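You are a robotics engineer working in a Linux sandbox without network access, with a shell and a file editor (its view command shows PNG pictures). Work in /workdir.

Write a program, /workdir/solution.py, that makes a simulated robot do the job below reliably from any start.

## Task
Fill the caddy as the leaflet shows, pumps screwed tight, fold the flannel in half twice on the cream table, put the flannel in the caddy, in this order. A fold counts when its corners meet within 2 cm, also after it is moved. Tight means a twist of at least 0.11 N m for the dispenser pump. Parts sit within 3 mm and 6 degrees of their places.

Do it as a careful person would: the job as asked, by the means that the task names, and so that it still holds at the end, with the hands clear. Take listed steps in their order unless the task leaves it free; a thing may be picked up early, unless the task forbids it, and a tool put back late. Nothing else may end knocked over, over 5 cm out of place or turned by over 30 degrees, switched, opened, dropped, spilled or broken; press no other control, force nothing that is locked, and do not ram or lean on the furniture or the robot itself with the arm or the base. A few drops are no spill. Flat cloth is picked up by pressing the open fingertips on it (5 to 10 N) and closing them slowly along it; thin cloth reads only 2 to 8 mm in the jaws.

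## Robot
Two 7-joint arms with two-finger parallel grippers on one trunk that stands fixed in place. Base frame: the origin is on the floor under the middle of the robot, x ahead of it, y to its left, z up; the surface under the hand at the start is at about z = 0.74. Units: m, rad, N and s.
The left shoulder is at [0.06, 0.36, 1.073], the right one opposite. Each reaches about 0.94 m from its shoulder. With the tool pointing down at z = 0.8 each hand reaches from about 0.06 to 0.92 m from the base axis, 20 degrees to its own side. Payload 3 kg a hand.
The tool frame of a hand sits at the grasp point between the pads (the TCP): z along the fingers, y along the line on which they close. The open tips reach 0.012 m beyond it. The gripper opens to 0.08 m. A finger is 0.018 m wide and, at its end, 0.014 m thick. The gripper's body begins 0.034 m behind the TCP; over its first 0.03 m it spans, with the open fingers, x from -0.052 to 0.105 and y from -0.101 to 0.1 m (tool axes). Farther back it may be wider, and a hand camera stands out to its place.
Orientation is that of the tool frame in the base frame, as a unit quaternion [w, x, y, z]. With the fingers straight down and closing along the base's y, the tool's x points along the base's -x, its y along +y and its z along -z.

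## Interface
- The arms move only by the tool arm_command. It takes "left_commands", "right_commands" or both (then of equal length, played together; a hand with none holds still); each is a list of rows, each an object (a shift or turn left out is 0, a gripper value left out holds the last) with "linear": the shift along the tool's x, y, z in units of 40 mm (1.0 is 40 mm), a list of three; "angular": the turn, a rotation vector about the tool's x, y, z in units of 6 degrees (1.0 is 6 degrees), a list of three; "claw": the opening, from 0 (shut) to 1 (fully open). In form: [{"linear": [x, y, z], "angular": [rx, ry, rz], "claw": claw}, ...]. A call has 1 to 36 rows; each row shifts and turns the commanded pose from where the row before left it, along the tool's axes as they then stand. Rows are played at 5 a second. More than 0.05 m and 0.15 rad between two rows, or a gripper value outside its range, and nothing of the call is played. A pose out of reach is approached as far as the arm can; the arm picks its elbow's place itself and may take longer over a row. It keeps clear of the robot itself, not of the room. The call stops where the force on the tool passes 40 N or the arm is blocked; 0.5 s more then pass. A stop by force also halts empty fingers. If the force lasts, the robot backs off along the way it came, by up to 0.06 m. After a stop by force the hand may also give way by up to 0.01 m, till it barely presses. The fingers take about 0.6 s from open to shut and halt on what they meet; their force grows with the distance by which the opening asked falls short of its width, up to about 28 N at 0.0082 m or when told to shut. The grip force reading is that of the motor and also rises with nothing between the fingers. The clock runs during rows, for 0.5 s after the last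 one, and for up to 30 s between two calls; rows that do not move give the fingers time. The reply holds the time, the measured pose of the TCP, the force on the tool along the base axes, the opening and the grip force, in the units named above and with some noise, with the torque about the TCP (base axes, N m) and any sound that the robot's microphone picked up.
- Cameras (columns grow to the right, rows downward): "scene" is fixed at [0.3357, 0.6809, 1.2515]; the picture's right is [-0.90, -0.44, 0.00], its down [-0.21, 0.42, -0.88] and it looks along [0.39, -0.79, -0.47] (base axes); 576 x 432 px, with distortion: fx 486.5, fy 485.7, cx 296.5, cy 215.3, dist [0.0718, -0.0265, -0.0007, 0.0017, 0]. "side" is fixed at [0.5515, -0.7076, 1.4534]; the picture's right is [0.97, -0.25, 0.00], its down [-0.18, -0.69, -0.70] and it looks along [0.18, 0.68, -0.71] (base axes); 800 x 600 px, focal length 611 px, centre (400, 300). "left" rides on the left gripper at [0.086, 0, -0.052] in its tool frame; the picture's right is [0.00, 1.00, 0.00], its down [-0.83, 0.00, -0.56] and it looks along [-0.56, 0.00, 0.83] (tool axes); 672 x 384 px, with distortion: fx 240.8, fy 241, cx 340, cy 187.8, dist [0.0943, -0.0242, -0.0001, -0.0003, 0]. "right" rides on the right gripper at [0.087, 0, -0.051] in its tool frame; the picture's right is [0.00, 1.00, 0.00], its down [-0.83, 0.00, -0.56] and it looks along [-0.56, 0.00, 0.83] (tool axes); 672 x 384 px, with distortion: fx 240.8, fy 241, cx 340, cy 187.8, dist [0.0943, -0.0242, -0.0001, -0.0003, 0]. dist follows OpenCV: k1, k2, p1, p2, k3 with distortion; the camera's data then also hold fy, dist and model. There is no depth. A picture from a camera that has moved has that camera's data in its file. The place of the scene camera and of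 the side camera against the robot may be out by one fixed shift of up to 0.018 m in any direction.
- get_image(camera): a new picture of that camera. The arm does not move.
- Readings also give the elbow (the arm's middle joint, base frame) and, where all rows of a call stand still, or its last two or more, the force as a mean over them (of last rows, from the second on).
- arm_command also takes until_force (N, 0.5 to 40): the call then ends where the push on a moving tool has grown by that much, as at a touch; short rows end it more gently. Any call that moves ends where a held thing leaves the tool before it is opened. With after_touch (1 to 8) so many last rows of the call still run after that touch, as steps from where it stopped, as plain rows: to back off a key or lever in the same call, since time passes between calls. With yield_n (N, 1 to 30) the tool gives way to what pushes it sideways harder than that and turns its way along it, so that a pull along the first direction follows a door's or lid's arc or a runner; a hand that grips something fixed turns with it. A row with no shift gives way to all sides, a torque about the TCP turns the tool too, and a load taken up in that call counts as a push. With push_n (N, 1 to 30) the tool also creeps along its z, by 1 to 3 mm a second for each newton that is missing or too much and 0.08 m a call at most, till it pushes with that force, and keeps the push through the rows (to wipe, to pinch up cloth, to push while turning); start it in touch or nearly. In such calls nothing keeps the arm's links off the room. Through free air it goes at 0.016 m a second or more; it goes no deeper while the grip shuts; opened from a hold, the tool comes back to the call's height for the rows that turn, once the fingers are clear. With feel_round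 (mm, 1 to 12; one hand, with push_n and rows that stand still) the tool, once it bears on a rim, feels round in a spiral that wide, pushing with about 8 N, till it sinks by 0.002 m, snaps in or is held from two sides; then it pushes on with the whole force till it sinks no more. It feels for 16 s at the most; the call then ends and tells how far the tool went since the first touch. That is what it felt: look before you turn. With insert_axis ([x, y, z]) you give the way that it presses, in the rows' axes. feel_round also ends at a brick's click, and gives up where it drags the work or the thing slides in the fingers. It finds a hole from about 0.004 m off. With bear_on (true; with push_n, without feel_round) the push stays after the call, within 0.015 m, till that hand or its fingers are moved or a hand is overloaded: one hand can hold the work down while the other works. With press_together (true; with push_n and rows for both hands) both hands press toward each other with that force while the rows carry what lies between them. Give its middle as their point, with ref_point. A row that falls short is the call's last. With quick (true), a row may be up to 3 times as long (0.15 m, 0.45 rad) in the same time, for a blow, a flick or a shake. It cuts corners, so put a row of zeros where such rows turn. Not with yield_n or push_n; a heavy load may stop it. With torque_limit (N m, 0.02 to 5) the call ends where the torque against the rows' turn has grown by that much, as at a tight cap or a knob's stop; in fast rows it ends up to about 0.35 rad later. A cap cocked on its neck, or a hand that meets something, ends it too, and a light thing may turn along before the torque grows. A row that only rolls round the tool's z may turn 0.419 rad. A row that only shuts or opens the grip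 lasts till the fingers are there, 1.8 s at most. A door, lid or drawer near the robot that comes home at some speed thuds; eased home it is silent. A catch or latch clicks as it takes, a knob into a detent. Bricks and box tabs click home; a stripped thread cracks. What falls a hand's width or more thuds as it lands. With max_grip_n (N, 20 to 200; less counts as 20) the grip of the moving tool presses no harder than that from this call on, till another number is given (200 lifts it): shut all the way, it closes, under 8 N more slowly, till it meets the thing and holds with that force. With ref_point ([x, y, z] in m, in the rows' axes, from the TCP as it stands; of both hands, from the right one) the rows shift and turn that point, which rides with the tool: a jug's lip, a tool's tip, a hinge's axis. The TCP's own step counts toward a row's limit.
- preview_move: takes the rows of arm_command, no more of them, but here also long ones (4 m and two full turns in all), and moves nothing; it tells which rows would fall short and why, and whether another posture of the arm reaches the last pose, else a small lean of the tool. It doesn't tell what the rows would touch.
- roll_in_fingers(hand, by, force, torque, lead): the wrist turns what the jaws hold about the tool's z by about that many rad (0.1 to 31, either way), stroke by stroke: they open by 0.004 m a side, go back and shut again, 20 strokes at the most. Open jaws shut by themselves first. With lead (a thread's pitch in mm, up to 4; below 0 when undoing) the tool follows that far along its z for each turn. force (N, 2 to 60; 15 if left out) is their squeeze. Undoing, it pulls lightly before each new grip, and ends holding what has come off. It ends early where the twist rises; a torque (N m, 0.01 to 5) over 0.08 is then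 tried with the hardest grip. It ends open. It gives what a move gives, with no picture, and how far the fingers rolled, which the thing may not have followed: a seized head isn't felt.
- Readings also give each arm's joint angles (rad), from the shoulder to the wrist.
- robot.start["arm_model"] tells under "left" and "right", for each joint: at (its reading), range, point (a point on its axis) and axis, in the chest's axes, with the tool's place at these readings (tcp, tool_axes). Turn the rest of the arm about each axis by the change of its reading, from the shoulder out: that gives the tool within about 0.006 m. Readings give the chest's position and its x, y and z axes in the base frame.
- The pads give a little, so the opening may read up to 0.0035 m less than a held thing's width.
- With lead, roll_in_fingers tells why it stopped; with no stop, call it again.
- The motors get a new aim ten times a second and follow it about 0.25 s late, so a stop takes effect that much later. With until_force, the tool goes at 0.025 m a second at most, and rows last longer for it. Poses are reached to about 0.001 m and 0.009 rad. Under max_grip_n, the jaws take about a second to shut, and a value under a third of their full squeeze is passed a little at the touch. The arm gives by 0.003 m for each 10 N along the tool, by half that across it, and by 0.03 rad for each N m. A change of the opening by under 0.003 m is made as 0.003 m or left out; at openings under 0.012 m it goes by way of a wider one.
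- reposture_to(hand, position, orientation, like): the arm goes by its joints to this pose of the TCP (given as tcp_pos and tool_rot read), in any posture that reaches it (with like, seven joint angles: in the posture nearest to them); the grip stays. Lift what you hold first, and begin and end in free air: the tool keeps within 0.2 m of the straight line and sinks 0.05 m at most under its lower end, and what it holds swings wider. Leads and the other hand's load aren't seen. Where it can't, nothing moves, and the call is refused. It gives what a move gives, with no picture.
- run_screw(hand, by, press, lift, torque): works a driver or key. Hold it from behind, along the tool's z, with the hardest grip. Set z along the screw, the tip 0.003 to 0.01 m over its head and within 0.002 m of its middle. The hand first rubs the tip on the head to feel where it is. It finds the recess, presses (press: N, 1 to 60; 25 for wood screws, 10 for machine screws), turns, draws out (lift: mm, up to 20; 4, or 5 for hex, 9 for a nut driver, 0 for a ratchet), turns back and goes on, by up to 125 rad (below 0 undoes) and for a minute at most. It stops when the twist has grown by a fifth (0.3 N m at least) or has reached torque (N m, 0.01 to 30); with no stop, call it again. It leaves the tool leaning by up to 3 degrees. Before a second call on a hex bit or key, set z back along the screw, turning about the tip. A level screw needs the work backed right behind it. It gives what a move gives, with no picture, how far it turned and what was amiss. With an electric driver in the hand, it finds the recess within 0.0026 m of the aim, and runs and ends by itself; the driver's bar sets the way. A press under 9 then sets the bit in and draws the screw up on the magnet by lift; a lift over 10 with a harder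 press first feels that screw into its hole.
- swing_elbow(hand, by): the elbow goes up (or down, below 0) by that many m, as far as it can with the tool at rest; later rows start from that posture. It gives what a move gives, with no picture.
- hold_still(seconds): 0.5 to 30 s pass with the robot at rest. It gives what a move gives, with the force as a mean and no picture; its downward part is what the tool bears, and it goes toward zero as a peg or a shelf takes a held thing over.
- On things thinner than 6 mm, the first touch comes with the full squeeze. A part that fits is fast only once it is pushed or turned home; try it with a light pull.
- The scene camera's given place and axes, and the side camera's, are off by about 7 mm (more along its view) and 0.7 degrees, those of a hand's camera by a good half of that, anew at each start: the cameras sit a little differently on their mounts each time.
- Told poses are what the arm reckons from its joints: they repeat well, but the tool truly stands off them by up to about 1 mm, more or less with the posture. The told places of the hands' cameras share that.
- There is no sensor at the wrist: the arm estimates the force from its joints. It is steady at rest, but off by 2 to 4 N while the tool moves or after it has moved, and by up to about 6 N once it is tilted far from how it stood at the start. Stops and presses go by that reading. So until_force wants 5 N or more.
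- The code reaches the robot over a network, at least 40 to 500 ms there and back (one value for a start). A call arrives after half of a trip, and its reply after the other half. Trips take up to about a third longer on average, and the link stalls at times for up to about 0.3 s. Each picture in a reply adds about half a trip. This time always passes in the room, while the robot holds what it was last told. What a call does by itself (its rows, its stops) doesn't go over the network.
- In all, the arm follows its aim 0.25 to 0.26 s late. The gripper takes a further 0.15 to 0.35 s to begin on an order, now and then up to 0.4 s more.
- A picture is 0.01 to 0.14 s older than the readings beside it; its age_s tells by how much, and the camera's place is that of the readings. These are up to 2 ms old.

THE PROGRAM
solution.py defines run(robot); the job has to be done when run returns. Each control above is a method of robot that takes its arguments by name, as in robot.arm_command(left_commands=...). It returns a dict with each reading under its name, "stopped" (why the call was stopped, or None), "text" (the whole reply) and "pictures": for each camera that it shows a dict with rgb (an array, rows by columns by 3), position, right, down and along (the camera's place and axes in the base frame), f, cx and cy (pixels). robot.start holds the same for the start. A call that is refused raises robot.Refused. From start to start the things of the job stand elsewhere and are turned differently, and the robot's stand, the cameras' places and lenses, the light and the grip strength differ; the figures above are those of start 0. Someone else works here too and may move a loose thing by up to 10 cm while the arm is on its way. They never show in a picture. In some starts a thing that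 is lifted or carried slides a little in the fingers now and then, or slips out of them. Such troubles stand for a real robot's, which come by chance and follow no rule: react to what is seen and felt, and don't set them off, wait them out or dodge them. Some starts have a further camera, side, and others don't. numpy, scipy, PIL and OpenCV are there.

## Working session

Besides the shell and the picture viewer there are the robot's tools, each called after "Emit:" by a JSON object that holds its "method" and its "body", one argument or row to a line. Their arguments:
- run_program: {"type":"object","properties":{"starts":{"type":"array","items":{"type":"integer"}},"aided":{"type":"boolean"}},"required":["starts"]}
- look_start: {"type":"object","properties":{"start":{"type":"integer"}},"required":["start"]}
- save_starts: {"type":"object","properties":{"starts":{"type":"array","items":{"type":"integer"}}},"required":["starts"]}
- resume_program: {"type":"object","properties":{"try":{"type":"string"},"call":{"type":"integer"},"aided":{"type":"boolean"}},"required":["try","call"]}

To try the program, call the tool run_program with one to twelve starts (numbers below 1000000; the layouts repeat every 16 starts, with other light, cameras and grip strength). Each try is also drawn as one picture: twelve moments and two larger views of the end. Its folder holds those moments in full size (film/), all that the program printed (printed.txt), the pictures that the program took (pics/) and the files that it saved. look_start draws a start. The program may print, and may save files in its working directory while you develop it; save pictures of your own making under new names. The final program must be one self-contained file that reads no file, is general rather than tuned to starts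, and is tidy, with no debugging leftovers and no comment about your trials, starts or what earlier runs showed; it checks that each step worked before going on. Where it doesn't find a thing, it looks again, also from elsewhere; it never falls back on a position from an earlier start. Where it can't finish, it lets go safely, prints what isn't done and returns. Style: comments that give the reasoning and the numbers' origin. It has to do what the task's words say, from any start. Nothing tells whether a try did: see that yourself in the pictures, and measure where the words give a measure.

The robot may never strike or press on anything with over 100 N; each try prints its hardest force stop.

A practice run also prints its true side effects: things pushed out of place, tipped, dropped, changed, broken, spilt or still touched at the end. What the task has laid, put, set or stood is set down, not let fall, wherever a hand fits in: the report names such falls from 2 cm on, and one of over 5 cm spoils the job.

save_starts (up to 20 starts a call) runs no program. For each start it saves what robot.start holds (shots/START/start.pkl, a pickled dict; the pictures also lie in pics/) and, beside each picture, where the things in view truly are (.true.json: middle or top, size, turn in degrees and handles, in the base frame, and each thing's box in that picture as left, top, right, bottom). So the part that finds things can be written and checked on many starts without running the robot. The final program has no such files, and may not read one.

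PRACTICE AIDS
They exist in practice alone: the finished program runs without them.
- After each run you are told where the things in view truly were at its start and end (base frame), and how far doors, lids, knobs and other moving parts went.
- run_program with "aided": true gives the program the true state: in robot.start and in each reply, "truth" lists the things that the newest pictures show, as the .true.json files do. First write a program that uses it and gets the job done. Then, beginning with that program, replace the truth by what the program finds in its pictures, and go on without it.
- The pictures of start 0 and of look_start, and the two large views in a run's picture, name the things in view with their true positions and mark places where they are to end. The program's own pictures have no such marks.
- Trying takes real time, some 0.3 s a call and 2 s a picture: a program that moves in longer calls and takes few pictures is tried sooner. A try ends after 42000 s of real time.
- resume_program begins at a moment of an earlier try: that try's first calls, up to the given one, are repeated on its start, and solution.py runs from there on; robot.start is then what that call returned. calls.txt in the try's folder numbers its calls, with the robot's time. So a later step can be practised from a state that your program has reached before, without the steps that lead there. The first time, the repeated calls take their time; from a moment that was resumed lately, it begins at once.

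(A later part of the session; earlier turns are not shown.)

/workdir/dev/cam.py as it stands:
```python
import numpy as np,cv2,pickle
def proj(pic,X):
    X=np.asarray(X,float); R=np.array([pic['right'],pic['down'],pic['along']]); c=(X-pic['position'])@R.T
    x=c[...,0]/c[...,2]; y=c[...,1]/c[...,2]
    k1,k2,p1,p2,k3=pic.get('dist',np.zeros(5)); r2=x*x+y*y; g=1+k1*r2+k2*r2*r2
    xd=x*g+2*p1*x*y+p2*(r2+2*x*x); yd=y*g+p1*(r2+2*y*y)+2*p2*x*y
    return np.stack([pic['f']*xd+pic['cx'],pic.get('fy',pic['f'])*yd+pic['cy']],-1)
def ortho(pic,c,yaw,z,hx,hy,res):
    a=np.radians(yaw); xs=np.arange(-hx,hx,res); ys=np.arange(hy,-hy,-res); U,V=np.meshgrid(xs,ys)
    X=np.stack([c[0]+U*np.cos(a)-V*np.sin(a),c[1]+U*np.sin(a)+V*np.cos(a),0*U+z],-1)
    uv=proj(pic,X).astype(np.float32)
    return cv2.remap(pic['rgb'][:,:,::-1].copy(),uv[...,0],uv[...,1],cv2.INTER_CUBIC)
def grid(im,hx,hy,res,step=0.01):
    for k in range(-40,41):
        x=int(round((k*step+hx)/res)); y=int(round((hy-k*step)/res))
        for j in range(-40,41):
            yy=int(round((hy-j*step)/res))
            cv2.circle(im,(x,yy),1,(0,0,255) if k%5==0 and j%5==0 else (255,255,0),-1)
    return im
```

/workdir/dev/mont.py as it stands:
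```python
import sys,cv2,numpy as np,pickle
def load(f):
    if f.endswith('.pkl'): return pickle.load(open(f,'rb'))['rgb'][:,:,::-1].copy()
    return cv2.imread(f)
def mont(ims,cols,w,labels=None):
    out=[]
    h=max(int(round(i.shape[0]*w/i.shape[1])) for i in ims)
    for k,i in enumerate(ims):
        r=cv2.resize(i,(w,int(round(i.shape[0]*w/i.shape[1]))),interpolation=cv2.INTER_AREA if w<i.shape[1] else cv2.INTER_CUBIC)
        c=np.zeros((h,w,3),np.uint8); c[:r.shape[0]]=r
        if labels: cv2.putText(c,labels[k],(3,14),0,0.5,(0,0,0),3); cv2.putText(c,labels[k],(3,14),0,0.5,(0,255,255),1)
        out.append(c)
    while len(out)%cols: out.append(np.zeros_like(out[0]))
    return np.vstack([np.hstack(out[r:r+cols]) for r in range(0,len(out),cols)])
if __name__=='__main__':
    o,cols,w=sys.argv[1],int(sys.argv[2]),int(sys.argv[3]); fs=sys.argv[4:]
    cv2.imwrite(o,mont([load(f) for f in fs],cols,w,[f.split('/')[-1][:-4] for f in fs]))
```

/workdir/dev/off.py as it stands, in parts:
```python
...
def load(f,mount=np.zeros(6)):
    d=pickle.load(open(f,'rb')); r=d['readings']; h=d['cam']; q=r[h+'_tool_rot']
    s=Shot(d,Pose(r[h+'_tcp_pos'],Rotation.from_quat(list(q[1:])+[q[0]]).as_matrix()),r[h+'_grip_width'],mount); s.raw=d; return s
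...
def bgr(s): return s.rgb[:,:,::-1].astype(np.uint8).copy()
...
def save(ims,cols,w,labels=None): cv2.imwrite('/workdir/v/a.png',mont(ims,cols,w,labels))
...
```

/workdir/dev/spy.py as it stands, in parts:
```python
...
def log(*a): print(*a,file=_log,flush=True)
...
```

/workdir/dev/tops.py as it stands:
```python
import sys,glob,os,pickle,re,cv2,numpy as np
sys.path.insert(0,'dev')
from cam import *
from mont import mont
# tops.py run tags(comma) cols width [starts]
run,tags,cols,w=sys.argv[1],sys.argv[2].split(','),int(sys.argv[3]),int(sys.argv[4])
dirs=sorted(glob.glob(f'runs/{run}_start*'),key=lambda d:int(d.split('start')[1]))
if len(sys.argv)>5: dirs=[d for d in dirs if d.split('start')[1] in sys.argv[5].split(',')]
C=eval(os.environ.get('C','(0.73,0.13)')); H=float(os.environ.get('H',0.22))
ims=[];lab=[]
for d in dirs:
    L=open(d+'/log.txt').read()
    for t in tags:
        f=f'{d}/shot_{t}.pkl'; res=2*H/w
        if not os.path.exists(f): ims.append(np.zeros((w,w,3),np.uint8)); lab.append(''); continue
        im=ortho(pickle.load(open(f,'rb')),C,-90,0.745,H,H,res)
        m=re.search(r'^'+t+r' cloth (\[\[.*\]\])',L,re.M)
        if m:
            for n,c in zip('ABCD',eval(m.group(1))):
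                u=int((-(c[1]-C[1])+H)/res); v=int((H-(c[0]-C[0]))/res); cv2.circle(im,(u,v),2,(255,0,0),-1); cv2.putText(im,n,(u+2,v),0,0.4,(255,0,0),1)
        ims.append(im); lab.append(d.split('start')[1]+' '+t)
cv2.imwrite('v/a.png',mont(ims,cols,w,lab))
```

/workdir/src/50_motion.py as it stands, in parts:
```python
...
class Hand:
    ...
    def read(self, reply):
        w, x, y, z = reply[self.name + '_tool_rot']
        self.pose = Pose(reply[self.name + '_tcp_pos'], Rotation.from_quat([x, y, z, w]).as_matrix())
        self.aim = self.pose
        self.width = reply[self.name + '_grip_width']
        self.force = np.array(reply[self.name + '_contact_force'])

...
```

Emit:
{"method": "run_program", "body": {
  "starts": [0,4,5,16,20,21,32,36,37,48,52,53],
  "aided": true
}}

```text
start 0: the program ran to its end; ended at 155 s after 105 calls; force stops 0; side effects: none; picture: runs/010_start0/film.png
truly, at the start (base frame, m): caddy middle [0.823, -0.261, 0.755], turned -95.0 degrees; hand wash bottle middle [0.597, -0.214, 0.789], turned -89.0 degrees; hand lotion bottle middle [0.65, -0.313, 0.789], turned -86.0 degrees; soap bar middle [0.634, -0.119, 0.771], turned -3.0 degrees; dispenser pump middle [0.641, -0.386, 0.805], turned -90.0 degrees; dispenser pump middle [0.641, -0.446, 0.805], turned -90.0 degrees; flannel middle [0.765, 0.273, 0.761], its own corners [[0.864, 0.297, 0.744], [0.808, 0.173, 0.743], [0.818, 0.22, 0.769], [0.692, 0.39, 0.743]], 31% lying open; cream table top [0.915, -0.02, 0.74], turned -90.0 degrees; caddy top [0.82, -0.292, 0.746], turned -95.0 degrees; pump holder middle [0.648, -0.416, 0.777], turned -90.0 degrees
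truly, at the end (base frame, m): caddy middle [0.823, -0.261, 0.755], turned -95.0 degrees; hand wash bottle middle [0.597, -0.214, 0.789], turned -89.0 degrees; hand lotion bottle middle [0.65, -0.313, 0.789], turned -86.0 degrees; soap bar middle [0.634, -0.119, 0.771], turned -3.0 degrees; dispenser pump middle [0.641, -0.386, 0.805], turned -90.0 degrees; dispenser pump middle [0.641, -0.446, 0.805], turned -90.0 degrees; flannel middle [0.815, -0.295, 0.761], its own corners [[0.76, -0.36, 0.768], [0.753, -0.376, 0.766], [0.747, -0.361, 0.749], [0.732, -0.27, 0.749]], 29% lying open; cream table top [0.915, -0.02, 0.74], turned -90.0 degrees; caddy top [0.82, -0.292, 0.746], turned -95.0 degrees; pump holder middle [0.648, -0.416, 0.777], turned -90.0 degrees; leaflet middle [1.134, -0.043, 0.873], turned -88.0 degrees
0 [12, 16] 24 108 1216 155.2

start 4: the program ran to its end; ended at 153 s after 105 calls; force stops 0; side effects: none; picture: runs/010_start4/film.png
truly, at the start (base frame, m): caddy middle [0.851, -0.329, 0.755], turned -92.0 degrees; hand wash bottle middle [0.633, -0.181, 0.789], turned -79.0 degrees; hand lotion bottle middle [0.636, -0.295, 0.789], turned -102.0 degrees; soap bar middle [0.705, -0.157, 0.771], turned 8.0 degrees; dispenser pump middle [0.639, -0.427, 0.805], turned -108.0 degrees; dispenser pump middle [0.62, -0.484, 0.805], turned -108.0 degrees; flannel middle [0.765, 0.273, 0.761], its own corners [[0.864, 0.296, 0.744], [0.808, 0.173, 0.743], [0.818, 0.22, 0.769], [0.692, 0.39, 0.743]], 31% lying open; cream table top [0.915, -0.02, 0.74], turned -90.0 degrees; caddy top [0.85, -0.36, 0.746], turned -92.0 degrees; pump holder middle [0.636, -0.457, 0.777], turned -108.0 degrees
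truly, at the end (base frame, m): caddy middle [0.851, -0.329, 0.755], turned -92.0 degrees; hand wash bottle middle [0.633, -0.181, 0.789], turned -79.0 degrees; hand lotion bottle middle [0.636, -0.295, 0.789], turned -102.0 degrees; soap bar middle [0.705, -0.157, 0.771], turned 8.0 degrees; dispenser pump middle [0.639, -0.427, 0.805], turned -108.0 degrees; dispenser pump middle [0.62, -0.484, 0.805], turned -108.0 degrees; flannel middle [0.862, -0.353, 0.761], its own corners [[0.81, -0.274, 0.765], [0.786, -0.274, 0.753], [0.801, -0.276, 0.749], [0.899, -0.306, 0.749]], 28% lying open; cream table top [0.915, -0.02, 0.74], turned -90.0 degrees; caddy top [0.85, -0.36, 0.746], turned -92.0 degrees; pump holder middle [0.636, -0.457, 0.777], turned -108.0 degrees; leaflet middle [1.074, -0.16, 0.873], turned -90.0 degrees
0 [3, 7] 19 117 1189 153.1

start 5: the program ran to its end; ended at 185 s after 105 calls; force stops 0; side effects: none; picture: runs/010_start5/film.png
truly, at the start (base frame, m): caddy middle [0.816, -0.211, 0.755], turned -87.0 degrees; hand wash bottle middle [0.613, -0.192, 0.789], turned -92.0 degrees; hand lotion bottle middle [0.647, -0.305, 0.789], turned -75.0 degrees; soap bar middle [0.597, -0.13, 0.771], turned 3.0 degrees; dispenser pump middle [0.677, -0.401, 0.805], turned -122.0 degrees; dispenser pump middle [0.645, -0.451, 0.805], turned -122.0 degrees; flannel middle [0.765, 0.273, 0.761], its own corners [[0.864, 0.296, 0.744], [0.808, 0.173, 0.743], [0.818, 0.22, 0.769], [0.692, 0.39, 0.743]], 31% lying open; cream table top [0.915, -0.02, 0.74], turned -90.0 degrees; caddy top [0.818, -0.242, 0.746], turned -87.0 degrees; pump holder middle [0.667, -0.43, 0.777], turned -122.0 degrees
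truly, at the end (base frame, m): caddy middle [0.816, -0.211, 0.755], turned -87.0 degrees; hand wash bottle middle [0.613, -0.192, 0.789], turned -92.0 degrees; hand lotion bottle middle [0.647, -0.305, 0.789], turned -75.0 degrees; soap bar middle [0.597, -0.13, 0.771], turned 3.0 degrees; dispenser pump middle [0.677, -0.401, 0.805], turned -122.0 degrees; dispenser pump middle [0.645, -0.451, 0.805], turned -122.0 degrees; flannel middle [0.822, -0.23, 0.759], its own corners [[0.757, -0.284, 0.769], [0.758, -0.308, 0.763], [0.753, -0.297, 0.752], [0.766, -0.285, 0.749]], 28% lying open; cream table top [0.915, -0.02, 0.74], turned -90.0 degrees; caddy top [0.818, -0.242, 0.746], turned -87.0 degrees; pump holder middle [0.667, -0.43, 0.777], turned -122.0 degrees; leaflet middle [1.112, -0.256, 0.873], turned -93.0 degrees
0 [10, 13] 19 24 1444 184.4

start 16: the program ran to its end; ended at 199 s after 104 calls; force stops 1, the hardest at 40 N; side effects: none; picture: runs/010_start16/film.png
truly, at the start (base frame, m): caddy middle [0.823, -0.261, 0.755], turned -95.0 degrees; hand wash bottle middle [0.597, -0.214, 0.789], turned -89.0 degrees; hand lotion bottle middle [0.65, -0.313, 0.789], turned -86.0 degrees; soap bar middle [0.634, -0.119, 0.771], turned -3.0 degrees; dispenser pump middle [0.64, -0.386, 0.805], turned -90.0 degrees; dispenser pump middle [0.641, -0.446, 0.805], turned -90.0 degrees; flannel middle [0.765, 0.273, 0.761], its own corners [[0.864, 0.296, 0.744], [0.808, 0.173, 0.743], [0.818, 0.22, 0.769], [0.692, 0.39, 0.743]], 31% lying open; cream table top [0.915, -0.02, 0.74], turned -90.0 degrees; caddy top [0.82, -0.292, 0.746], turned -95.0 degrees; pump holder middle [0.648, -0.416, 0.777], turned -90.0 degrees
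truly, at the end (base frame, m): caddy middle [0.823, -0.261, 0.755], turned -95.0 degrees; hand wash bottle middle [0.597, -0.214, 0.789], turned -89.0 degrees; hand lotion bottle middle [0.65, -0.313, 0.789], turned -86.0 degrees; soap bar middle [0.634, -0.119, 0.771], turned -3.0 degrees; dispenser pump middle [0.64, -0.386, 0.805], turned -90.0 degrees; dispenser pump middle [0.641, -0.446, 0.805], turned -90.0 degrees; flannel middle [0.82, -0.285, 0.76], its own corners [[0.774, -0.161, 0.786], [0.752, -0.372, 0.762], [0.747, -0.368, 0.759], [0.744, -0.358, 0.749]], 34% lying open; cream table top [0.915, -0.02, 0.74], turned -90.0 degrees; caddy top [0.82, -0.292, 0.746], turned -95.0 degrees; pump holder middle [0.648, -0.416, 0.777], turned -90.0 degrees; leaflet middle [1.134, -0.044, 0.873], turned -88.0 degrees
0 [6, 14] 19 212 1526 197.8

start 20: the program ran to its end; ended at 186 s after 105 calls; force stops 0; side effects: none; picture: runs/010_start20/film.png
truly, at the start (base frame, m): caddy middle [0.851, -0.329, 0.755], turned -92.0 degrees; hand wash bottle middle [0.633, -0.181, 0.789], turned -79.0 degrees; hand lotion bottle middle [0.636, -0.295, 0.789], turned -102.0 degrees; soap bar middle [0.705, -0.157, 0.771], turned 8.0 degrees; dispenser pump middle [0.639, -0.427, 0.805], turned -108.0 degrees; dispenser pump middle [0.62, -0.484, 0.805], turned -108.0 degrees; flannel middle [0.765, 0.273, 0.761], its own corners [[0.864, 0.296, 0.744], [0.808, 0.173, 0.743], [0.818, 0.22, 0.769], [0.692, 0.39, 0.743]], 31% lying open; cream table top [0.915, -0.02, 0.74], turned -90.0 degrees; caddy top [0.85, -0.36, 0.746], turned -92.0 degrees; pump holder middle [0.636, -0.457, 0.777], turned -108.0 degrees
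truly, at the end (base frame, m): caddy middle [0.851, -0.329, 0.755], turned -92.0 degrees; hand wash bottle middle [0.633, -0.181, 0.789], turned -79.0 degrees; hand lotion bottle middle [0.636, -0.295, 0.789], turned -102.0 degrees; soap bar middle [0.705, -0.157, 0.771], turned 8.0 degrees; dispenser pump middle [0.639, -0.427, 0.805], turned -108.0 degrees; dispenser pump middle [0.62, -0.484, 0.805], turned -108.0 degrees; flannel middle [0.846, -0.373, 0.76], its own corners [[0.778, -0.417, 0.767], [0.778, -0.436, 0.76], [0.779, -0.428, 0.755], [0.773, -0.431, 0.749]], 26% lying open; cream table top [0.915, -0.02, 0.74], turned -90.0 degrees; caddy top [0.85, -0.36, 0.746], turned -92.0 degrees; pump holder middle [0.636, -0.457, 0.777], turned -108.0 degrees; leaflet middle [1.074, -0.16, 0.873], turned -90.0 degrees
0 [6, 11] 17 19 1480 185.2

start 21: the program ran to its end; ended at 174 s after 105 calls; force stops 0; side effects: none; picture: runs/010_start21/film.png
truly, at the start (base frame, m): caddy middle [0.816, -0.211, 0.755], turned -87.0 degrees; hand wash bottle middle [0.613, -0.192, 0.789], turned -92.0 degrees; hand lotion bottle middle [0.647, -0.305, 0.789], turned -75.0 degrees; soap bar middle [0.597, -0.13, 0.771], turned 3.0 degrees; dispenser pump middle [0.677, -0.401, 0.805], turned -122.0 degrees; dispenser pump middle [0.645, -0.451, 0.805], turned -122.0 degrees; flannel middle [0.765, 0.273, 0.761], its own corners [[0.864, 0.296, 0.744], [0.808, 0.173, 0.743], [0.818, 0.22, 0.769], [0.692, 0.39, 0.743]], 31% lying open; cream table top [0.915, -0.02, 0.74], turned -90.0 degrees; caddy top [0.818, -0.242, 0.746], turned -87.0 degrees; pump holder middle [0.667, -0.43, 0.777], turned -122.0 degrees
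truly, at the end (base frame, m): caddy middle [0.816, -0.211, 0.755], turned -87.0 degrees; hand wash bottle middle [0.613, -0.192, 0.789], turned -92.0 degrees; hand lotion bottle middle [0.647, -0.305, 0.789], turned -75.0 degrees; soap bar middle [0.597, -0.13, 0.771], turned 3.0 degrees; dispenser pump middle [0.677, -0.401, 0.805], turned -122.0 degrees; dispenser pump middle [0.645, -0.451, 0.805], turned -122.0 degrees; flannel middle [0.824, -0.231, 0.761], its own corners [[0.752, -0.173, 0.76], [0.741, -0.172, 0.749], [0.761, -0.182, 0.749], [0.773, -0.177, 0.749]], 27% lying open; cream table top [0.915, -0.02, 0.74], turned -90.0 degrees; caddy top [0.818, -0.242, 0.746], turned -87.0 degrees; pump holder middle [0.667, -0.43, 0.777], turned -122.0 degrees; leaflet middle [1.112, -0.256, 0.873], turned -93.0 degrees
0 [6, 17] 28 32 1503 173.6

start 32: the program ran to its end; ended at 186 s after 105 calls; force stops 0; side effects: none; picture: runs/010_start32/film.png
truly, at the start (base frame, m): caddy middle [0.823, -0.261, 0.755], turned -95.0 degrees; hand wash bottle middle [0.597, -0.214, 0.789], turned -89.0 degrees; hand lotion bottle middle [0.65, -0.313, 0.789], turned -86.0 degrees; soap bar middle [0.634, -0.119, 0.771], turned -3.0 degrees; dispenser pump middle [0.64, -0.386, 0.805], turned -90.0 degrees; dispenser pump middle [0.641, -0.446, 0.805], turned -90.0 degrees; flannel middle [0.765, 0.273, 0.761], its own corners [[0.864, 0.296, 0.744], [0.808, 0.173, 0.743], [0.818, 0.22, 0.769], [0.692, 0.39, 0.743]], 31% lying open; cream table top [0.915, -0.02, 0.74], turned -90.0 degrees; caddy top [0.82, -0.292, 0.746], turned -95.0 degrees; pump holder middle [0.648, -0.416, 0.777], turned -90.0 degrees
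truly, at the end (base frame, m): caddy middle [0.823, -0.261, 0.755], turned -95.0 degrees; hand wash bottle middle [0.597, -0.214, 0.789], turned -89.0 degrees; hand lotion bottle middle [0.65, -0.313, 0.789], turned -86.0 degrees; soap bar middle [0.634, -0.119, 0.771], turned -3.0 degrees; dispenser pump middle [0.64, -0.386, 0.805], turned -90.0 degrees; dispenser pump middle [0.641, -0.446, 0.805], turned -90.0 degrees; flannel middle [0.821, -0.285, 0.763], its own corners [[0.758, -0.308, 0.789], [0.755, -0.34, 0.781], [0.761, -0.346, 0.753], [0.782, -0.305, 0.749]], 24% lying open; cream table top [0.915, -0.02, 0.74], turned -90.0 degrees; caddy top [0.82, -0.292, 0.746], turned -95.0 degrees; pump holder middle [0.648, -0.416, 0.777], turned -90.0 degrees; leaflet middle [1.134, -0.044, 0.873], turned -88.0 degrees
0 [12, 15] 30 46 1564 184.8

start 36: the program ran to its end; ended at 178 s after 103 calls; force stops 0; side effects: none; picture: runs/010_start36/film.png
truly, at the start (base frame, m): caddy middle [0.851, -0.329, 0.755], turned -92.0 degrees; hand wash bottle middle [0.633, -0.181, 0.789], turned -79.0 degrees; hand lotion bottle middle [0.636, -0.295, 0.789], turned -102.0 degrees; soap bar middle [0.705, -0.157, 0.771], turned 8.0 degrees; dispenser pump middle [0.639, -0.427, 0.805], turned -108.0 degrees; dispenser pump middle [0.62, -0.484, 0.805], turned -108.0 degrees; flannel middle [0.765, 0.273, 0.761], its own corners [[0.864, 0.296, 0.744], [0.808, 0.173, 0.743], [0.818, 0.22, 0.769], [0.692, 0.39, 0.743]], 31% lying open; cream table top [0.915, -0.02, 0.74], turned -90.0 degrees; caddy top [0.85, -0.36, 0.746], turned -92.0 degrees; pump holder middle [0.636, -0.457, 0.777], turned -108.0 degrees
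truly, at the end (base frame, m): caddy middle [0.851, -0.329, 0.755], turned -92.0 degrees; hand wash bottle middle [0.633, -0.181, 0.789], turned -79.0 degrees; hand lotion bottle middle [0.636, -0.295, 0.789], turned -102.0 degrees; soap bar middle [0.705, -0.157, 0.771], turned 8.0 degrees; dispenser pump middle [0.639, -0.427, 0.805], turned -108.0 degrees; dispenser pump middle [0.62, -0.484, 0.805], turned -108.0 degrees; flannel middle [0.855, -0.354, 0.767], its own corners [[0.846, -0.217, 0.761], [0.777, -0.423, 0.782], [0.774, -0.427, 0.749], [0.785, -0.411, 0.749]], 31% lying open; cream table top [0.915, -0.02, 0.74], turned -90.0 degrees; caddy top [0.85, -0.36, 0.746], turned -92.0 degrees; pump holder middle [0.636, -0.457, 0.777], turned -108.0 degrees; leaflet middle [1.074, -0.16, 0.873], turned -90.0 degrees
0 [8, 17] 25 222 1379 177.0

start 37: the program ran to its end; ended at 158 s after 105 calls; force stops 0; side effects: none; picture: runs/010_start37/film.png
truly, at the start (base frame, m): caddy middle [0.816, -0.211, 0.755], turned -87.0 degrees; hand wash bottle middle [0.613, -0.192, 0.789], turned -92.0 degrees; hand lotion bottle middle [0.647, -0.305, 0.789], turned -75.0 degrees; soap bar middle [0.597, -0.13, 0.771], turned 3.0 degrees; dispenser pump middle [0.677, -0.401, 0.805], turned -122.0 degrees; dispenser pump middle [0.645, -0.451, 0.805], turned -122.0 degrees; flannel middle [0.765, 0.273, 0.761], its own corners [[0.864, 0.296, 0.744], [0.808, 0.173, 0.743], [0.818, 0.22, 0.769], [0.692, 0.39, 0.743]], 31% lying open; cream table top [0.915, -0.02, 0.74], turned -90.0 degrees; caddy top [0.818, -0.242, 0.746], turned -87.0 degrees; pump holder middle [0.667, -0.43, 0.777], turned -122.0 degrees
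truly, at the end (base frame, m): caddy middle [0.816, -0.218, 0.755], turned -87.0 degrees; hand wash bottle middle [0.613, -0.192, 0.789], turned -92.0 degrees; hand lotion bottle middle [0.647, -0.305, 0.789], turned -75.0 degrees; soap bar middle [0.597, -0.13, 0.771], turned 3.0 degrees; dispenser pump middle [0.677, -0.401, 0.805], turned -122.0 degrees; dispenser pump middle [0.645, -0.451, 0.805], turned -122.0 degrees; flannel middle [0.817, -0.245, 0.761], its own corners [[0.762, -0.317, 0.762], [0.756, -0.335, 0.754], [0.757, -0.321, 0.749], [0.735, -0.219, 0.749]], 29% lying open; cream table top [0.915, -0.02, 0.74], turned -90.0 degrees; caddy top [0.818, -0.249, 0.746], turned -87.0 degrees; pump holder middle [0.667, -0.43, 0.777], turned -122.0 degrees; leaflet middle [1.112, -0.256, 0.873], turned -93.0 degrees
0 [6, 13] 17 118 1291 158.0

start 48: the program ran to its end; ended at 181 s after 105 calls; force stops 0; side effects: none; picture: runs/010_start48/film.png
truly, at the start (base frame, m): caddy middle [0.823, -0.261, 0.755], turned -95.0 degrees; hand wash bottle middle [0.597, -0.214, 0.789], turned -89.0 degrees; hand lotion bottle middle [0.65, -0.313, 0.789], turned -86.0 degrees; soap bar middle [0.634, -0.119, 0.771], turned -3.0 degrees; dispenser pump middle [0.64, -0.386, 0.805], turned -90.0 degrees; dispenser pump middle [0.641, -0.446, 0.805], turned -90.0 degrees; flannel middle [0.765, 0.273, 0.761], its own corners [[0.864, 0.296, 0.744], [0.808, 0.173, 0.743], [0.818, 0.22, 0.769], [0.692, 0.39, 0.743]], 31% lying open; cream table top [0.915, -0.02, 0.74], turned -90.0 degrees; caddy top [0.82, -0.292, 0.746], turned -95.0 degrees; pump holder middle [0.648, -0.416, 0.777], turned -90.0 degrees
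truly, at the end (base frame, m): caddy middle [0.823, -0.26, 0.755], turned -95.0 degrees; hand wash bottle middle [0.597, -0.214, 0.789], turned -89.0 degrees; hand lotion bottle middle [0.65, -0.313, 0.789], turned -86.0 degrees; soap bar middle [0.634, -0.119, 0.771], turned -3.0 degrees; dispenser pump middle [0.64, -0.386, 0.805], turned -90.0 degrees; dispenser pump middle [0.641, -0.446, 0.805], turned -90.0 degrees; flannel middle [0.817, -0.281, 0.758], its own corners [[0.776, -0.212, 0.779], [0.758, -0.207, 0.757], [0.763, -0.206, 0.753], [0.771, -0.205, 0.749]], 26% lying open; cream table top [0.915, -0.02, 0.74], turned -90.0 degrees; caddy top [0.82, -0.291, 0.746], turned -95.0 degrees; pump holder middle [0.648, -0.416, 0.777], turned -90.0 degrees; leaflet middle [1.134, -0.044, 0.873], turned -88.0 degrees
0 [6, 12] 19 19 1499 180.7

start 52: the program ran to its end; ended at 149 s after 105 calls; force stops 0; side effects: none; picture: runs/010_start52/film.png
truly, at the start (base frame, m): caddy middle [0.851, -0.329, 0.755], turned -92.0 degrees; hand wash bottle middle [0.633, -0.181, 0.789], turned -79.0 degrees; hand lotion bottle middle [0.636, -0.295, 0.789], turned -102.0 degrees; soap bar middle [0.705, -0.157, 0.771], turned 8.0 degrees; dispenser pump middle [0.639, -0.427, 0.805], turned -108.0 degrees; dispenser pump middle [0.62, -0.484, 0.805], turned -108.0 degrees; flannel middle [0.765, 0.273, 0.761], its own corners [[0.864, 0.296, 0.744], [0.808, 0.173, 0.743], [0.818, 0.22, 0.769], [0.692, 0.39, 0.743]], 31% lying open; cream table top [0.915, -0.02, 0.74], turned -90.0 degrees; caddy top [0.85, -0.36, 0.746], turned -92.0 degrees; pump holder middle [0.636, -0.457, 0.777], turned -108.0 degrees
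truly, at the end (base frame, m): caddy middle [0.851, -0.321, 0.755], turned -93.0 degrees; hand wash bottle middle [0.633, -0.181, 0.789], turned -79.0 degrees; hand lotion bottle middle [0.636, -0.295, 0.789], turned -102.0 degrees; soap bar middle [0.705, -0.157, 0.771], turned 8.0 degrees; dispenser pump middle [0.639, -0.427, 0.805], turned -108.0 degrees; dispenser pump middle [0.62, -0.484, 0.805], turned -108.0 degrees; flannel middle [0.853, -0.351, 0.762], its own corners [[0.774, -0.392, 0.761], [0.788, -0.424, 0.756], [0.783, -0.417, 0.749], [0.807, -0.398, 0.749]], 27% lying open; cream table top [0.915, -0.02, 0.74], turned -90.0 degrees; caddy top [0.85, -0.352, 0.746], turned -93.0 degrees; pump holder middle [0.636, -0.457, 0.777], turned -108.0 degrees; leaflet middle [1.074, -0.16, 0.873], turned -90.0 degrees
0 [9, 14] 36 35 1240 149.0

start 53: the program ran to its end; ended at 210 s after 103 calls; force stops 0; side effects: none; picture: runs/010_start53/film.png
truly, at the start (base frame, m): caddy middle [0.816, -0.211, 0.755], turned -87.0 degrees; hand wash bottle middle [0.613, -0.192, 0.789], turned -92.0 degrees; hand lotion bottle middle [0.647, -0.305, 0.789], turned -75.0 degrees; soap bar middle [0.597, -0.13, 0.771], turned 3.0 degrees; dispenser pump middle [0.677, -0.401, 0.805], turned -122.0 degrees; dispenser pump middle [0.645, -0.451, 0.805], turned -122.0 degrees; flannel middle [0.765, 0.273, 0.761], its own corners [[0.864, 0.296, 0.744], [0.808, 0.173, 0.743], [0.818, 0.22, 0.769], [0.692, 0.39, 0.743]], 31% lying open; cream table top [0.915, -0.02, 0.74], turned -90.0 degrees; caddy top [0.818, -0.242, 0.746], turned -87.0 degrees; pump holder middle [0.667, -0.43, 0.777], turned -122.0 degrees
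truly, at the end (base frame, m): caddy middle [0.816, -0.211, 0.755], turned -87.0 degrees; hand wash bottle middle [0.613, -0.192, 0.789], turned -92.0 degrees; hand lotion bottle middle [0.647, -0.305, 0.789], turned -75.0 degrees; soap bar middle [0.597, -0.13, 0.771], turned 3.0 degrees; dispenser pump middle [0.677, -0.401, 0.805], turned -122.0 degrees; dispenser pump middle [0.645, -0.451, 0.805], turned -122.0 degrees; flannel middle [0.816, -0.263, 0.764], its own corners [[0.753, -0.322, 0.771], [0.753, -0.335, 0.756], [0.763, -0.33, 0.749], [0.757, -0.297, 0.749]], 26% lying open; cream table top [0.915, -0.02, 0.74], turned -90.0 degrees; caddy top [0.818, -0.242, 0.746], turned -87.0 degrees; pump holder middle [0.667, -0.43, 0.777], turned -122.0 degrees; leaflet middle [1.112, -0.256, 0.873], turned -93.0 degrees
0 [9, 12] 21 38 1735 209.5
```

```bash
cd /workdir && cat > dev/tab.py <<'E'
import sys,glob,re,numpy as np
run,keys,tags=sys.argv[1],sys.argv[2].split(','),sys.argv[3].split(',')
for d in sorted(glob.glob(f'runs/{run}_start*'),key=lambda d:int(d.split('start')[1])):
    L=open(d+'/log.txt').read(); T=eval(L.split('\n')[0].split(' ',1)[1]); out=[d.split('start')[1].rjust(3),' '.join(str(round(T[k],4) if isinstance(T[k],float) else T[k]) for k in keys if k in T).ljust(8)]
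    for t in tags:
        m=re.findall(r'^'+t+r' cloth (\[\[.*\]\])',L,re.M)
        if not m: out.append('-'); continue
        c=np.array(eval(m[-1]))*1000; f=lambda v:'%3d,%3d'%(v[0],v[1])
        if t in('fold1','opened','placed','near'): out.append(f'{t}: B-A {f(c[1]-c[0])} C-D {f(c[2]-c[3])} A {f(c[0])} D {f(c[3])}')
        else: out.append(f'{t}: '+'|'.join(f(c[i]-c[3]) for i in (0,1,2))+' z%d'%(c[0][2]-740))
    print(*out)
E
python3 dev/tab.py 010 op,anchor,xl fold1; python3 dev/tab.py 010 d2,op2,anchor2,delta2,off2 lift2,placed2,fold2;  python3 dev/tab.py 010 mode,op3,delta3,d3 lift3,hang3,laid3,end; grep -h '^pinch [124]' runs/010_start{0,20,37,53}/log.txt | cut -c1-150; C="(0.67,0.12)" H=0.17 python3 dev/tops.py 010 fold1,fold2 6 300
```

```text
  0 0.05 0.5 0.8 fold1: B-A -15, -4 C-D -11, -4 A 601,271 D 596, -3
  4 0.056 0.5 0.8 fold1: B-A  -6, -4 C-D  -2, -2 A 603,273 D 599, -3
  5 0.05 1 0.8 fold1: B-A -12, -4 C-D -10, -3 A 604,269 D 601, -6
 16 0.056 1 0.8 fold1: B-A -11, -8 C-D   4, -5 A 606,274 D 591,  0
 20 0.05 0.5 0.8 fold1: B-A  -8, -7 C-D  -2, -6 A 600,277 D 592,  3
 21 0.056 0.5 0.8 fold1: B-A -11,-13 C-D   0, -6 A 604,274 D 598, -3
 32 0.05 1 0.815 fold1: B-A -13, -8 C-D -10, -7 A 619,273 D 615, -1
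 36 0.056 1 0.815 fold1: B-A  -9,-14 C-D   0, -8 A 621,278 D 615,  1
 37 0.05 0.5 0.815 fold1: B-A -11, -6 C-D  -6, -2 A 616,268 D 616,-10
 48 0.056 0.5 0.815 fold1: B-A  -9, -8 C-D  -1, -6 A 621,272 D 615, -4
 52 0.05 1 0.815 fold1: B-A -13, -4 C-D  -8, -3 A 622,271 D 616, -5
 53 0.056 1 0.815 fold1: B-A  -7,-10 C-D   8, -5 A 618,275 D 605, -2
  0 0.035 0.048 0.5 0.005 0.039 lift2:  15,240| -5,243|-10, -3 z24 placed2:  12, 36| -8, 31|-12, -4 z32 fold2:   9, -4| -2,-24|-12, -4 z28
  4 0.05 0.058 0.5 0.005 0.049 lift2:  10,241|  9,248| -1, -1 z24 placed2:   8, 57|  4, 51| -1, -1 z35 fold2:   4,  3|  3,-16| -1, -2 z28
  5 0.068 0.048 1 0.005 0.039 lift2:  12,261|  1,261| -9, -3 z26 placed2:   6, 61| -4, 57| -9, -4 z39 fold2:   4,  6| -3,-12|-10, -4 z23
 16 0.035 0.058 1 0.0075 0.049 lift2:  21,235| 12,238|  3, -4 z32 placed2:  13, 57|  2, 52|  4, -5 z36 fold2:   8, 11|  3, -7|  3, -6 z28
 20 0.05 0.048 0.5 0.0075 0.039 lift2:  18,259|  5,253| -3, -6 z31 placed2:  14, 54|  1, 45| -3, -7 z47 fold2:   7,  0|  0,-15| -3, -7 z23
 21 0.068 0.058 0.5 0.0075 0.049 lift2:  27,265|  8,266|  1, -6 z12 placed2:  17, 68|  1, 66|  1, -7 z28 fold2:   1,-15| -7,-27|  0, -8 z24
 32 0.035 0.048 1 0.005 0.047 lift2:  16,240|  3,242| -9, -5 z21 placed2:  13, 48|  0, 40| -9, -6 z31 fold2:   7, 18|  0, -2|-10, -7 z28
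 36 0.05 0.058 1 0.005 0.057 lift2:  18,252| 15,248|  1, -7 z25 placed2:  11, 83|  4, 68|  1, -7 z36 fold2:  -1, 17| -6,  3|  1, -8 z30
 37 0.068 0.048 0.5 0.005 0.047 lift2:   8,266| -4,263| -6, -2 z23 placed2:   8, 63| -4, 50| -6, -2 z35 fold2:   7,  5|  2,-11| -6, -3 z25
 48 0.035 0.058 0.5 0.0075 0.057 lift2:  15,242| 15,251| -1, -5 z23 placed2:   8, 64|  8, 62| -1, -5 z33 fold2:   2, 12| -4, -6| -1, -6 z27
 52 0.05 0.048 1 0.0075 0.047 lift2:  16,244|  4,255| -8, -2 z18 placed2:  12, 50|  1, 53| -8, -2 z29 fold2:   3, 26|  1,-10| -8, -3 z22
 53 0.068 0.058 1 0.0075 0.057 lift2:  31,262| 22,259|  8, -6 z31 placed2:  16, 84|  9, 76|  9, -6 z48 fold2:   0, 13| -4,  0|  7, -7 z24
  0 right 0.06 0.011 0 lift3:   5, 20| 10,-15| -4, -2 z63 hang3:  30, 74| 42, 23| 32, 25 z274 laid3:  37,-45| 35,-92| 24,-80 z74 end:  28,-90| 21,-106| 15,-91 z28
  4 near 0.06 0.011 0 lift3:  34,-25|-11,-31| -5,-15 z70 hang3:  57,-26| -7,-30| -2,-14 z278 laid3: -94,-49|-100, 13|-80, 11 z80 end: -89, 32|-113, 32|-98, 30 z25
  5 crease 0.06 0.011 0 lift3:   3,  8| -3,-12|-10, -4 z23 hang3: -14,-46|-14,-46|-18,-23 z165 laid3: -10,  0| -8,-25|-13,-12 z29 end:  -9,  1| -8,-23|-13,-12 z29
 16 corner 0.06 0.011 0.012 lift3:   6, 19| -1, -3| -2,  0 z67 hang3:   9,158| -1, -2| -2,  0 z84 laid3:  19,189| -2, -1| -2, -1 z45 end:  30,197|  8,-14|  3,-10 z46
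 20 right 0.076 0.016 0 lift3: -12, 51| -8,  1|-13,  3 z81 hang3:   0, 78| -5,  9|-11,  9 z280 laid3: -12, 64|-15,  9|-15,  4 z89 end:   5, 14|  5, -5|  6,  3 z27
 21 near 0.076 0.016 0 lift3:  12,-25|-13,-24|  1, -9 z76 hang3:  29,-26|-10,-23|  4, -8 z284 laid3: -30,-23|-20, 13|-11, -1 z84 end: -21,  4|-32,  5|-12, -5 z20
 32 crease 0.076 0.016 0 lift3:   6, 23|  0,  0|-10, -5 z29 hang3: -13,-83|-21,-67|-23,-58 z187 laid3: -21,-15|-23,-46|-22,-40 z51 end: -24, -3|-27,-35|-21,-41 z49
 36 corner 0.076 0.016 0.02 lift3:  11, 11|  0, -1| -3, -5 z74 hang3: -74, 79|  1,  0| -2, -5 z72 laid3:  58,203| -4, -4| -6, -7 z21 end:  61,194| -8,-12|-11,-16 z21
 37 right 0.06 0.016 0.03 lift3:   8, 29|  8, 14| -3, 19 z49 hang3:  27, 49| 28, 30| 18, 34 z260 laid3:  30,-67| 29,-83| 19,-78 z61 end:  27,-98| 21,-116| 22,-102 z22
 48 near 0.06 0.016 0.03 lift3:  21, -2| -6, -4| -2,-10 z66 hang3:  34, -2|  1, -4|  2,-11 z274 laid3: -10,-28| -9,  1|-13, -1 z76 end:   5, -7|-13, -2| -8, -1 z39
 52 crease 0.06 0.016 0.03 lift3:  -4, 22|  0,-10| -9, -4 z23 hang3:  -4,-42|  5,-33| -1,-11 z168 laid3: -34, 10|-20,-25|-24,-18 z23 end: -33,  6|-19,-26|-24,-19 z21
 53 corner 0.06 0.016 0.03 lift3:   0,  7| -7, -1|  0, -3 z61 hang3:   1,  8| -6,  0|  1, -2 z268 laid3:  -6,  2|-10, -4|  0, -3 z63 end:  -4,-25| -4,-38|  6,-33 z31
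pinch 1 0.05 0.5 0.0028 F [(6.3, 0.7), (6.4, -0.2)] [5.6, 6.1] w [0.0067, 0.0065] [0.0067, 0.0065]
pinch 1 0.05 0.5 0.0028 F [(5.3, 0.7), (7.1, -0.2)] [5.1, 6.1] w [0.0067, 0.0046] [0.0044, 0.0044]
pinch 2 0.048 0.5 0.005 F [(12.6, 0.6)] [7.6] w [0.0073] [0.0071]
pinch 4 0.06 1 0.011 F [(11.8, 0.3)] [10.4] w [0.0149] [0.0078]
pinch 1 0.05 0.5 0.0035 F [(9.7, 0.3), (7.9, 1.9)] [6.8, 9.9] w [0.0044, 0.0064] [0.004, 0.0062]
pinch 1 0.05 0.5 0.0035 F [(7.2, 0.3), (7.7, 1.8)] [7.5, 9.2] w [0.0064, 0.0064] [0.0057, 0.0046]
pinch 2 0.048 0.5 0.0075 F [(8.2, -0.0)] [11.2] w [0.013] [0.0128]
pinch 4 0.076 1 0.016 F [(11.6, 1.4)] [15.5] w [0.0147] [0.0128]
pinch 1 0.05 0.5 0.0042 F [(6.6, 0.4), (5.5, 0.4)] [6.8, 9.1] w [0.0083, 0.0049] [0.0081, 0.0049]
pinch 1 0.05 0.5 0.0042 F [(6.2, 0.1), (8.4, 0.6)] [4.8, 8.1] w [0.0044, 0.0047] [0.0042, 0.0044]
pinch 2 0.048 0.5 0.005 F [(11.7, 0.4)] [8.8] w [0.0096] [0.0096]
pinch 4 0.06 1 0.016 F [(13.6, 0.2)] [15.8] w [0.0083] [0.0073]
pinch 1 0.056 1 0.0042 F [(8.4, 0.2), (4.9, 0.3)] [7.3, 6.8] w [0.0031, 0.0051] [0.0029, 0.005]
pinch 1 0.056 1 0.0042 F [(7.5, 0.2), (5.0, 0.4)] [6.9, 8.0] w [0.0043, 0.0062] [0.0041, 0.0045]
pinch 2 0.058 1 0.0075 F [(9.9, -0.0)] [11.1] w [0.0099] [0.0087]
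```

View /workdir/v/a.png

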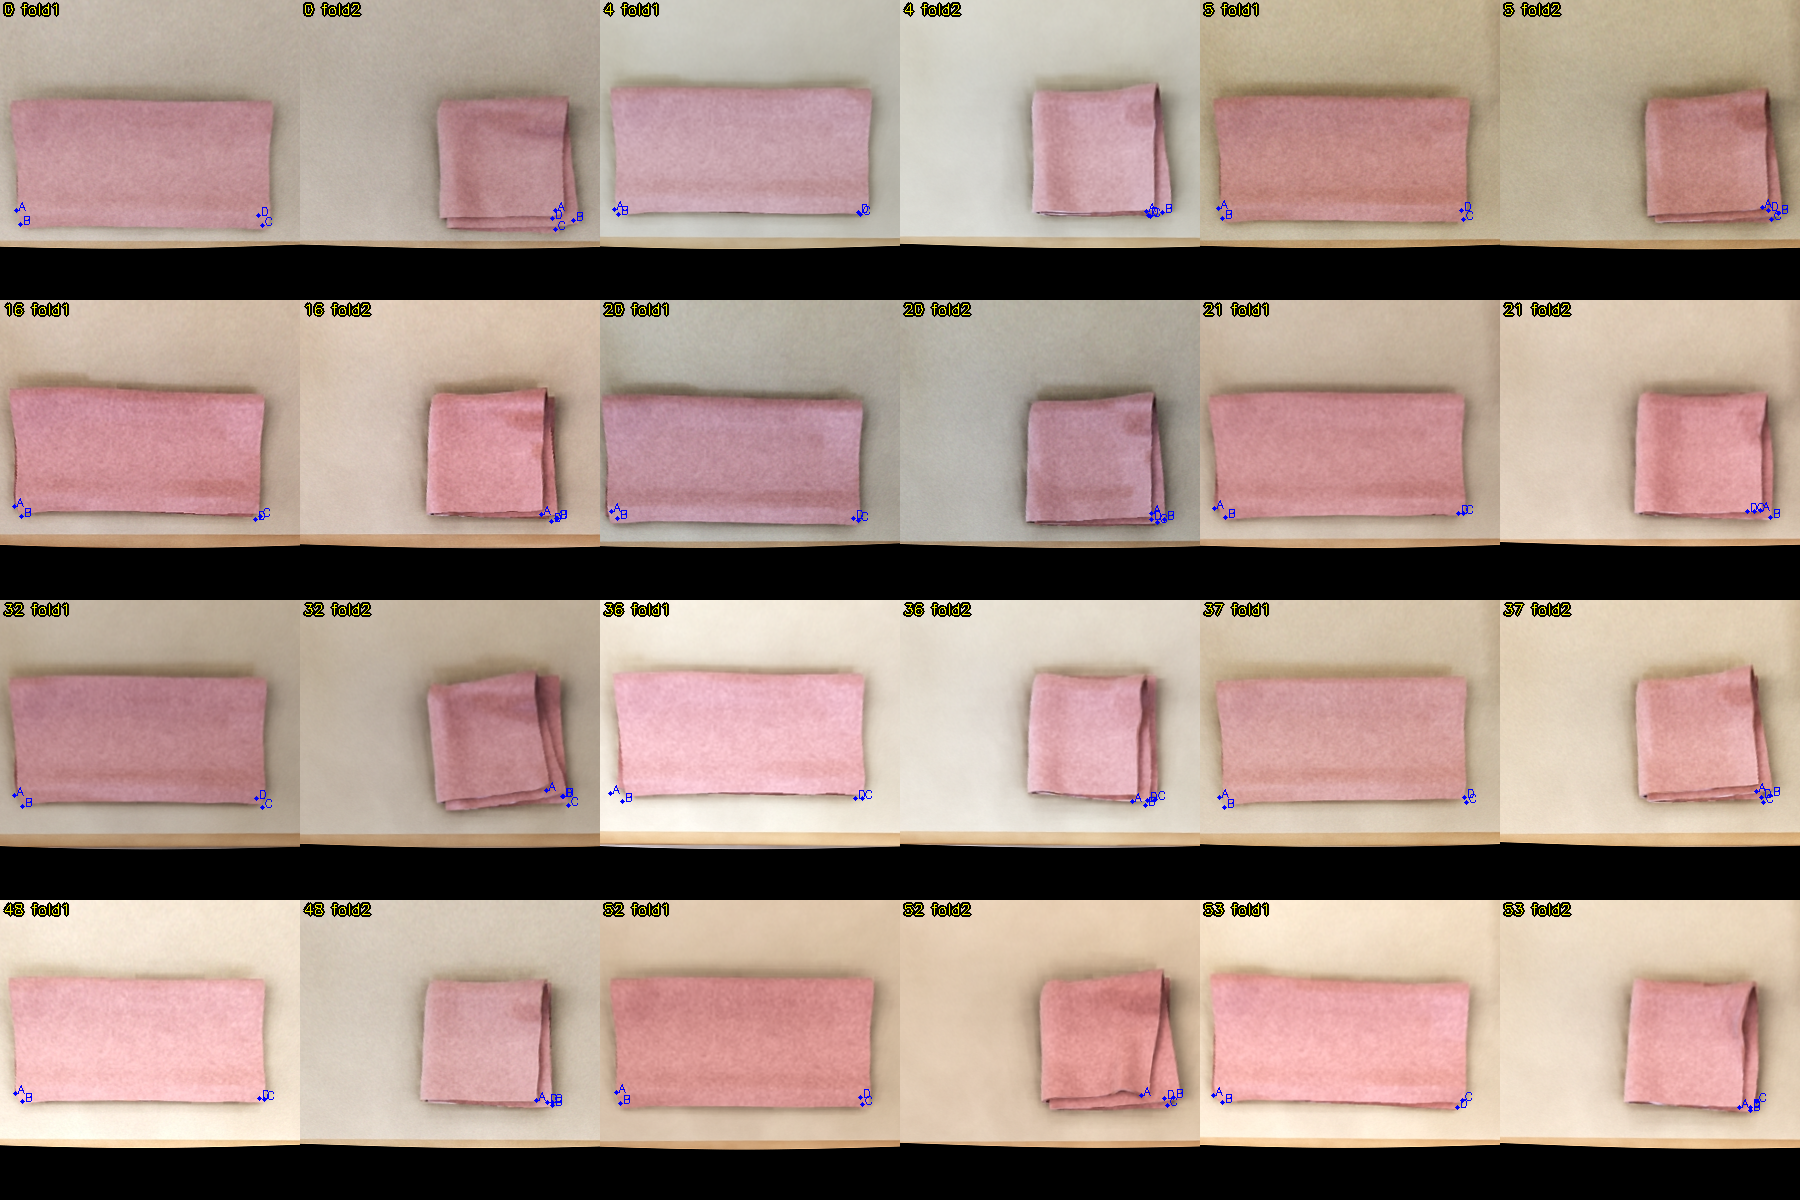

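```bash
cd /workdir && python3 - <<'E'
import re,glob,numpy as np
from numpy import array
np.set_printoptions(precision=0,suppress=True,linewidth=220)
for d in sorted(glob.glob('runs/010_start*'),key=lambda d:int(d.split('start')[1])):
    L=open(d+'/log.txt').read(); T=eval(L.split('\n')[0].split(' ',1)[1]); lines=L.split('\n')
    cl=lambda t:np.array(eval(re.findall(r'^'+t+r' cloth (\[\[.*\]\])',L,re.M)[-1]))*1000
    vec=lambda s:[np.array([float(x) for x in v.split()])*1000 for v in re.findall(r'\[([-\d. ]+)\]',s)]
    b=cl('b'); co=vec([l for l in lines if l.startswith('corners')][-1]); me=[l for l in lines if l.startswith('meas')]
    m=eval(me[1][5:me[1].index(' tcp')]); n=cl('near'); p=cl('placed'); o=cl('fold1'); tcp=vec(me[2][me[2].index(' tcp'):]); m2=eval(me[2][5:me[2].index(' tcp')])
    print(d[14:].rjust(3),T['op'],T['anchor'],'hemerr',co[0]-b[1,:2],co[1]-b[2,:2],'skew%2d'%(b[2,0]-b[1,0]),'lowerr',m[0][0]*1000-n[0,:2],m[1][0]*1000-n[3,:2],'tcp-low',(tcp[0]-p[0])[:2],(tcp[1]-p[3])[:2],'tail',(p[1]-tcp[0])[:2],(p[2]-tcp[1])[:2],'end',(o[1]-tcp[0])[:2],(o[2]-tcp[1])[:2],'Lc %d %d'%(m2[0][1]*1000,m2[1][1]*1000))
E
python3 - <<'E'
exec(open('dev/off.py').read())
ims=[];lab=[]
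for k in (0,20,37,21,48,53):
    for t in ['ddr','dsr','dpr','laid3','end']:
        f=f'runs/010_start{k}/shot_{t}.pkl'
        ims.append(bgr(load(f))[30:384,130:560] if os.path.exists(f) else np.zeros((354,430,3),np.uint8)); lab.append(f'{k} {t}')
save(ims,5,340,lab)
E
```

```text
  0 0.05 0.5 hemerr [-1. -2.] [-0.  1.] skew44 lowerr [-4. -2.] [-2.  2.] tcp-low [ 26. -24.] [28. 16.] tail [-1. 23.] [ -3. -22.] end [-41.  20.] [-40. -20.] Lc 129 133
  4 0.056 0.5 hemerr [-2. -2.] [-2.  1.] skew17 lowerr [-3. -1.] [-1.  1.] tcp-low [ 32. -26.] [35. 16.] tail [-0. 22.] [ -3. -24.] end [-38.  22.] [-37. -18.] Lc 134 142
  5 0.05 1 hemerr [-3.  0.] [-1.  1.] skew48 lowerr [-1.  2.] [-2.  1.] tcp-low [ 29. -24.] [29. 18.] tail [-1. 22.] [ -5. -25.] end [-41.  20.] [-39. -21.] Lc 129 139
 16 0.056 1 hemerr [-0. -1.] [-1.  2.] skew49 lowerr [-2. -2.] [-1.  1.] tcp-low [ 33. -28.] [42. 14.] tail [-1. 22.] [ -2. -25.] end [-43.  21.] [-42. -18.] Lc 129 133
 20 0.05 0.5 hemerr [-0.  0.] [-1.  0.] skew-1 lowerr [-1. -1.] [ 2. -2.] tcp-low [ 27. -26.] [32. 13.] tail [-1. 20.] [ -6. -21.] end [-36.  19.] [-34. -19.] Lc 126 133
 21 0.056 0.5 hemerr [-1.  2.] [-2.  2.] skew44 lowerr [-4. -3.] [-4.  4.] tcp-low [ 31. -24.] [32. 17.] tail [-0. 18.] [ -4. -22.] end [-42.  12.] [-32. -23.] Lc 129 138
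 32 0.05 1 hemerr [ 0. -1.] [-1.  1.] skew46 lowerr [-2. -2.] [-1.  1.] tcp-low [ 28. -25.] [30. 16.] tail [-0. 22.] [ -4. -22.] end [-41.  17.] [-40. -23.] Lc 130 135
 36 0.056 1 hemerr [-1. -1.] [0. 1.] skew36 lowerr [-4. -3.] [-0.  0.] tcp-low [ 32. -27.] [36. 16.] tail [-2. 21.] [ -3. -23.] end [-40.  13.] [-36. -24.] Lc 129 137
 37 0.05 0.5 hemerr [-2. -0.] [-2.  4.] skew44 lowerr [-4. -3.] [-2.  5.] tcp-low [ 27. -27.] [28. 20.] tail [-1. 23.] [ -4. -24.] end [-38.  21.] [-34. -22.] Lc 129 133
 48 0.056 0.5 hemerr [-2. -2.] [-0. -0.] skew43 lowerr [-5. -4.] [-2.  2.] tcp-low [ 30. -27.] [35. 15.] tail [-0. 22.] [ -4. -21.] end [-39.  19.] [-36. -21.] Lc 126 138
 52 0.05 1 hemerr [-2. -1.] [-1.  2.] skew79 lowerr [-4. -4.] [-2.  3.] tcp-low [ 26. -26.] [30. 18.] tail [-0. 22.] [ -4. -22.] end [-38.  22.] [-38. -21.] Lc 128 136
 53 0.056 1 hemerr [-2. -0.] [-2.  2.] skew19 lowerr [-5. -4.] [-2.  2.] tcp-low [ 30. -30.] [46. 16.] tail [-2. 22.] [ -5. -26.] end [-38.  20.] [-37. -21.] Lc 131 137
```

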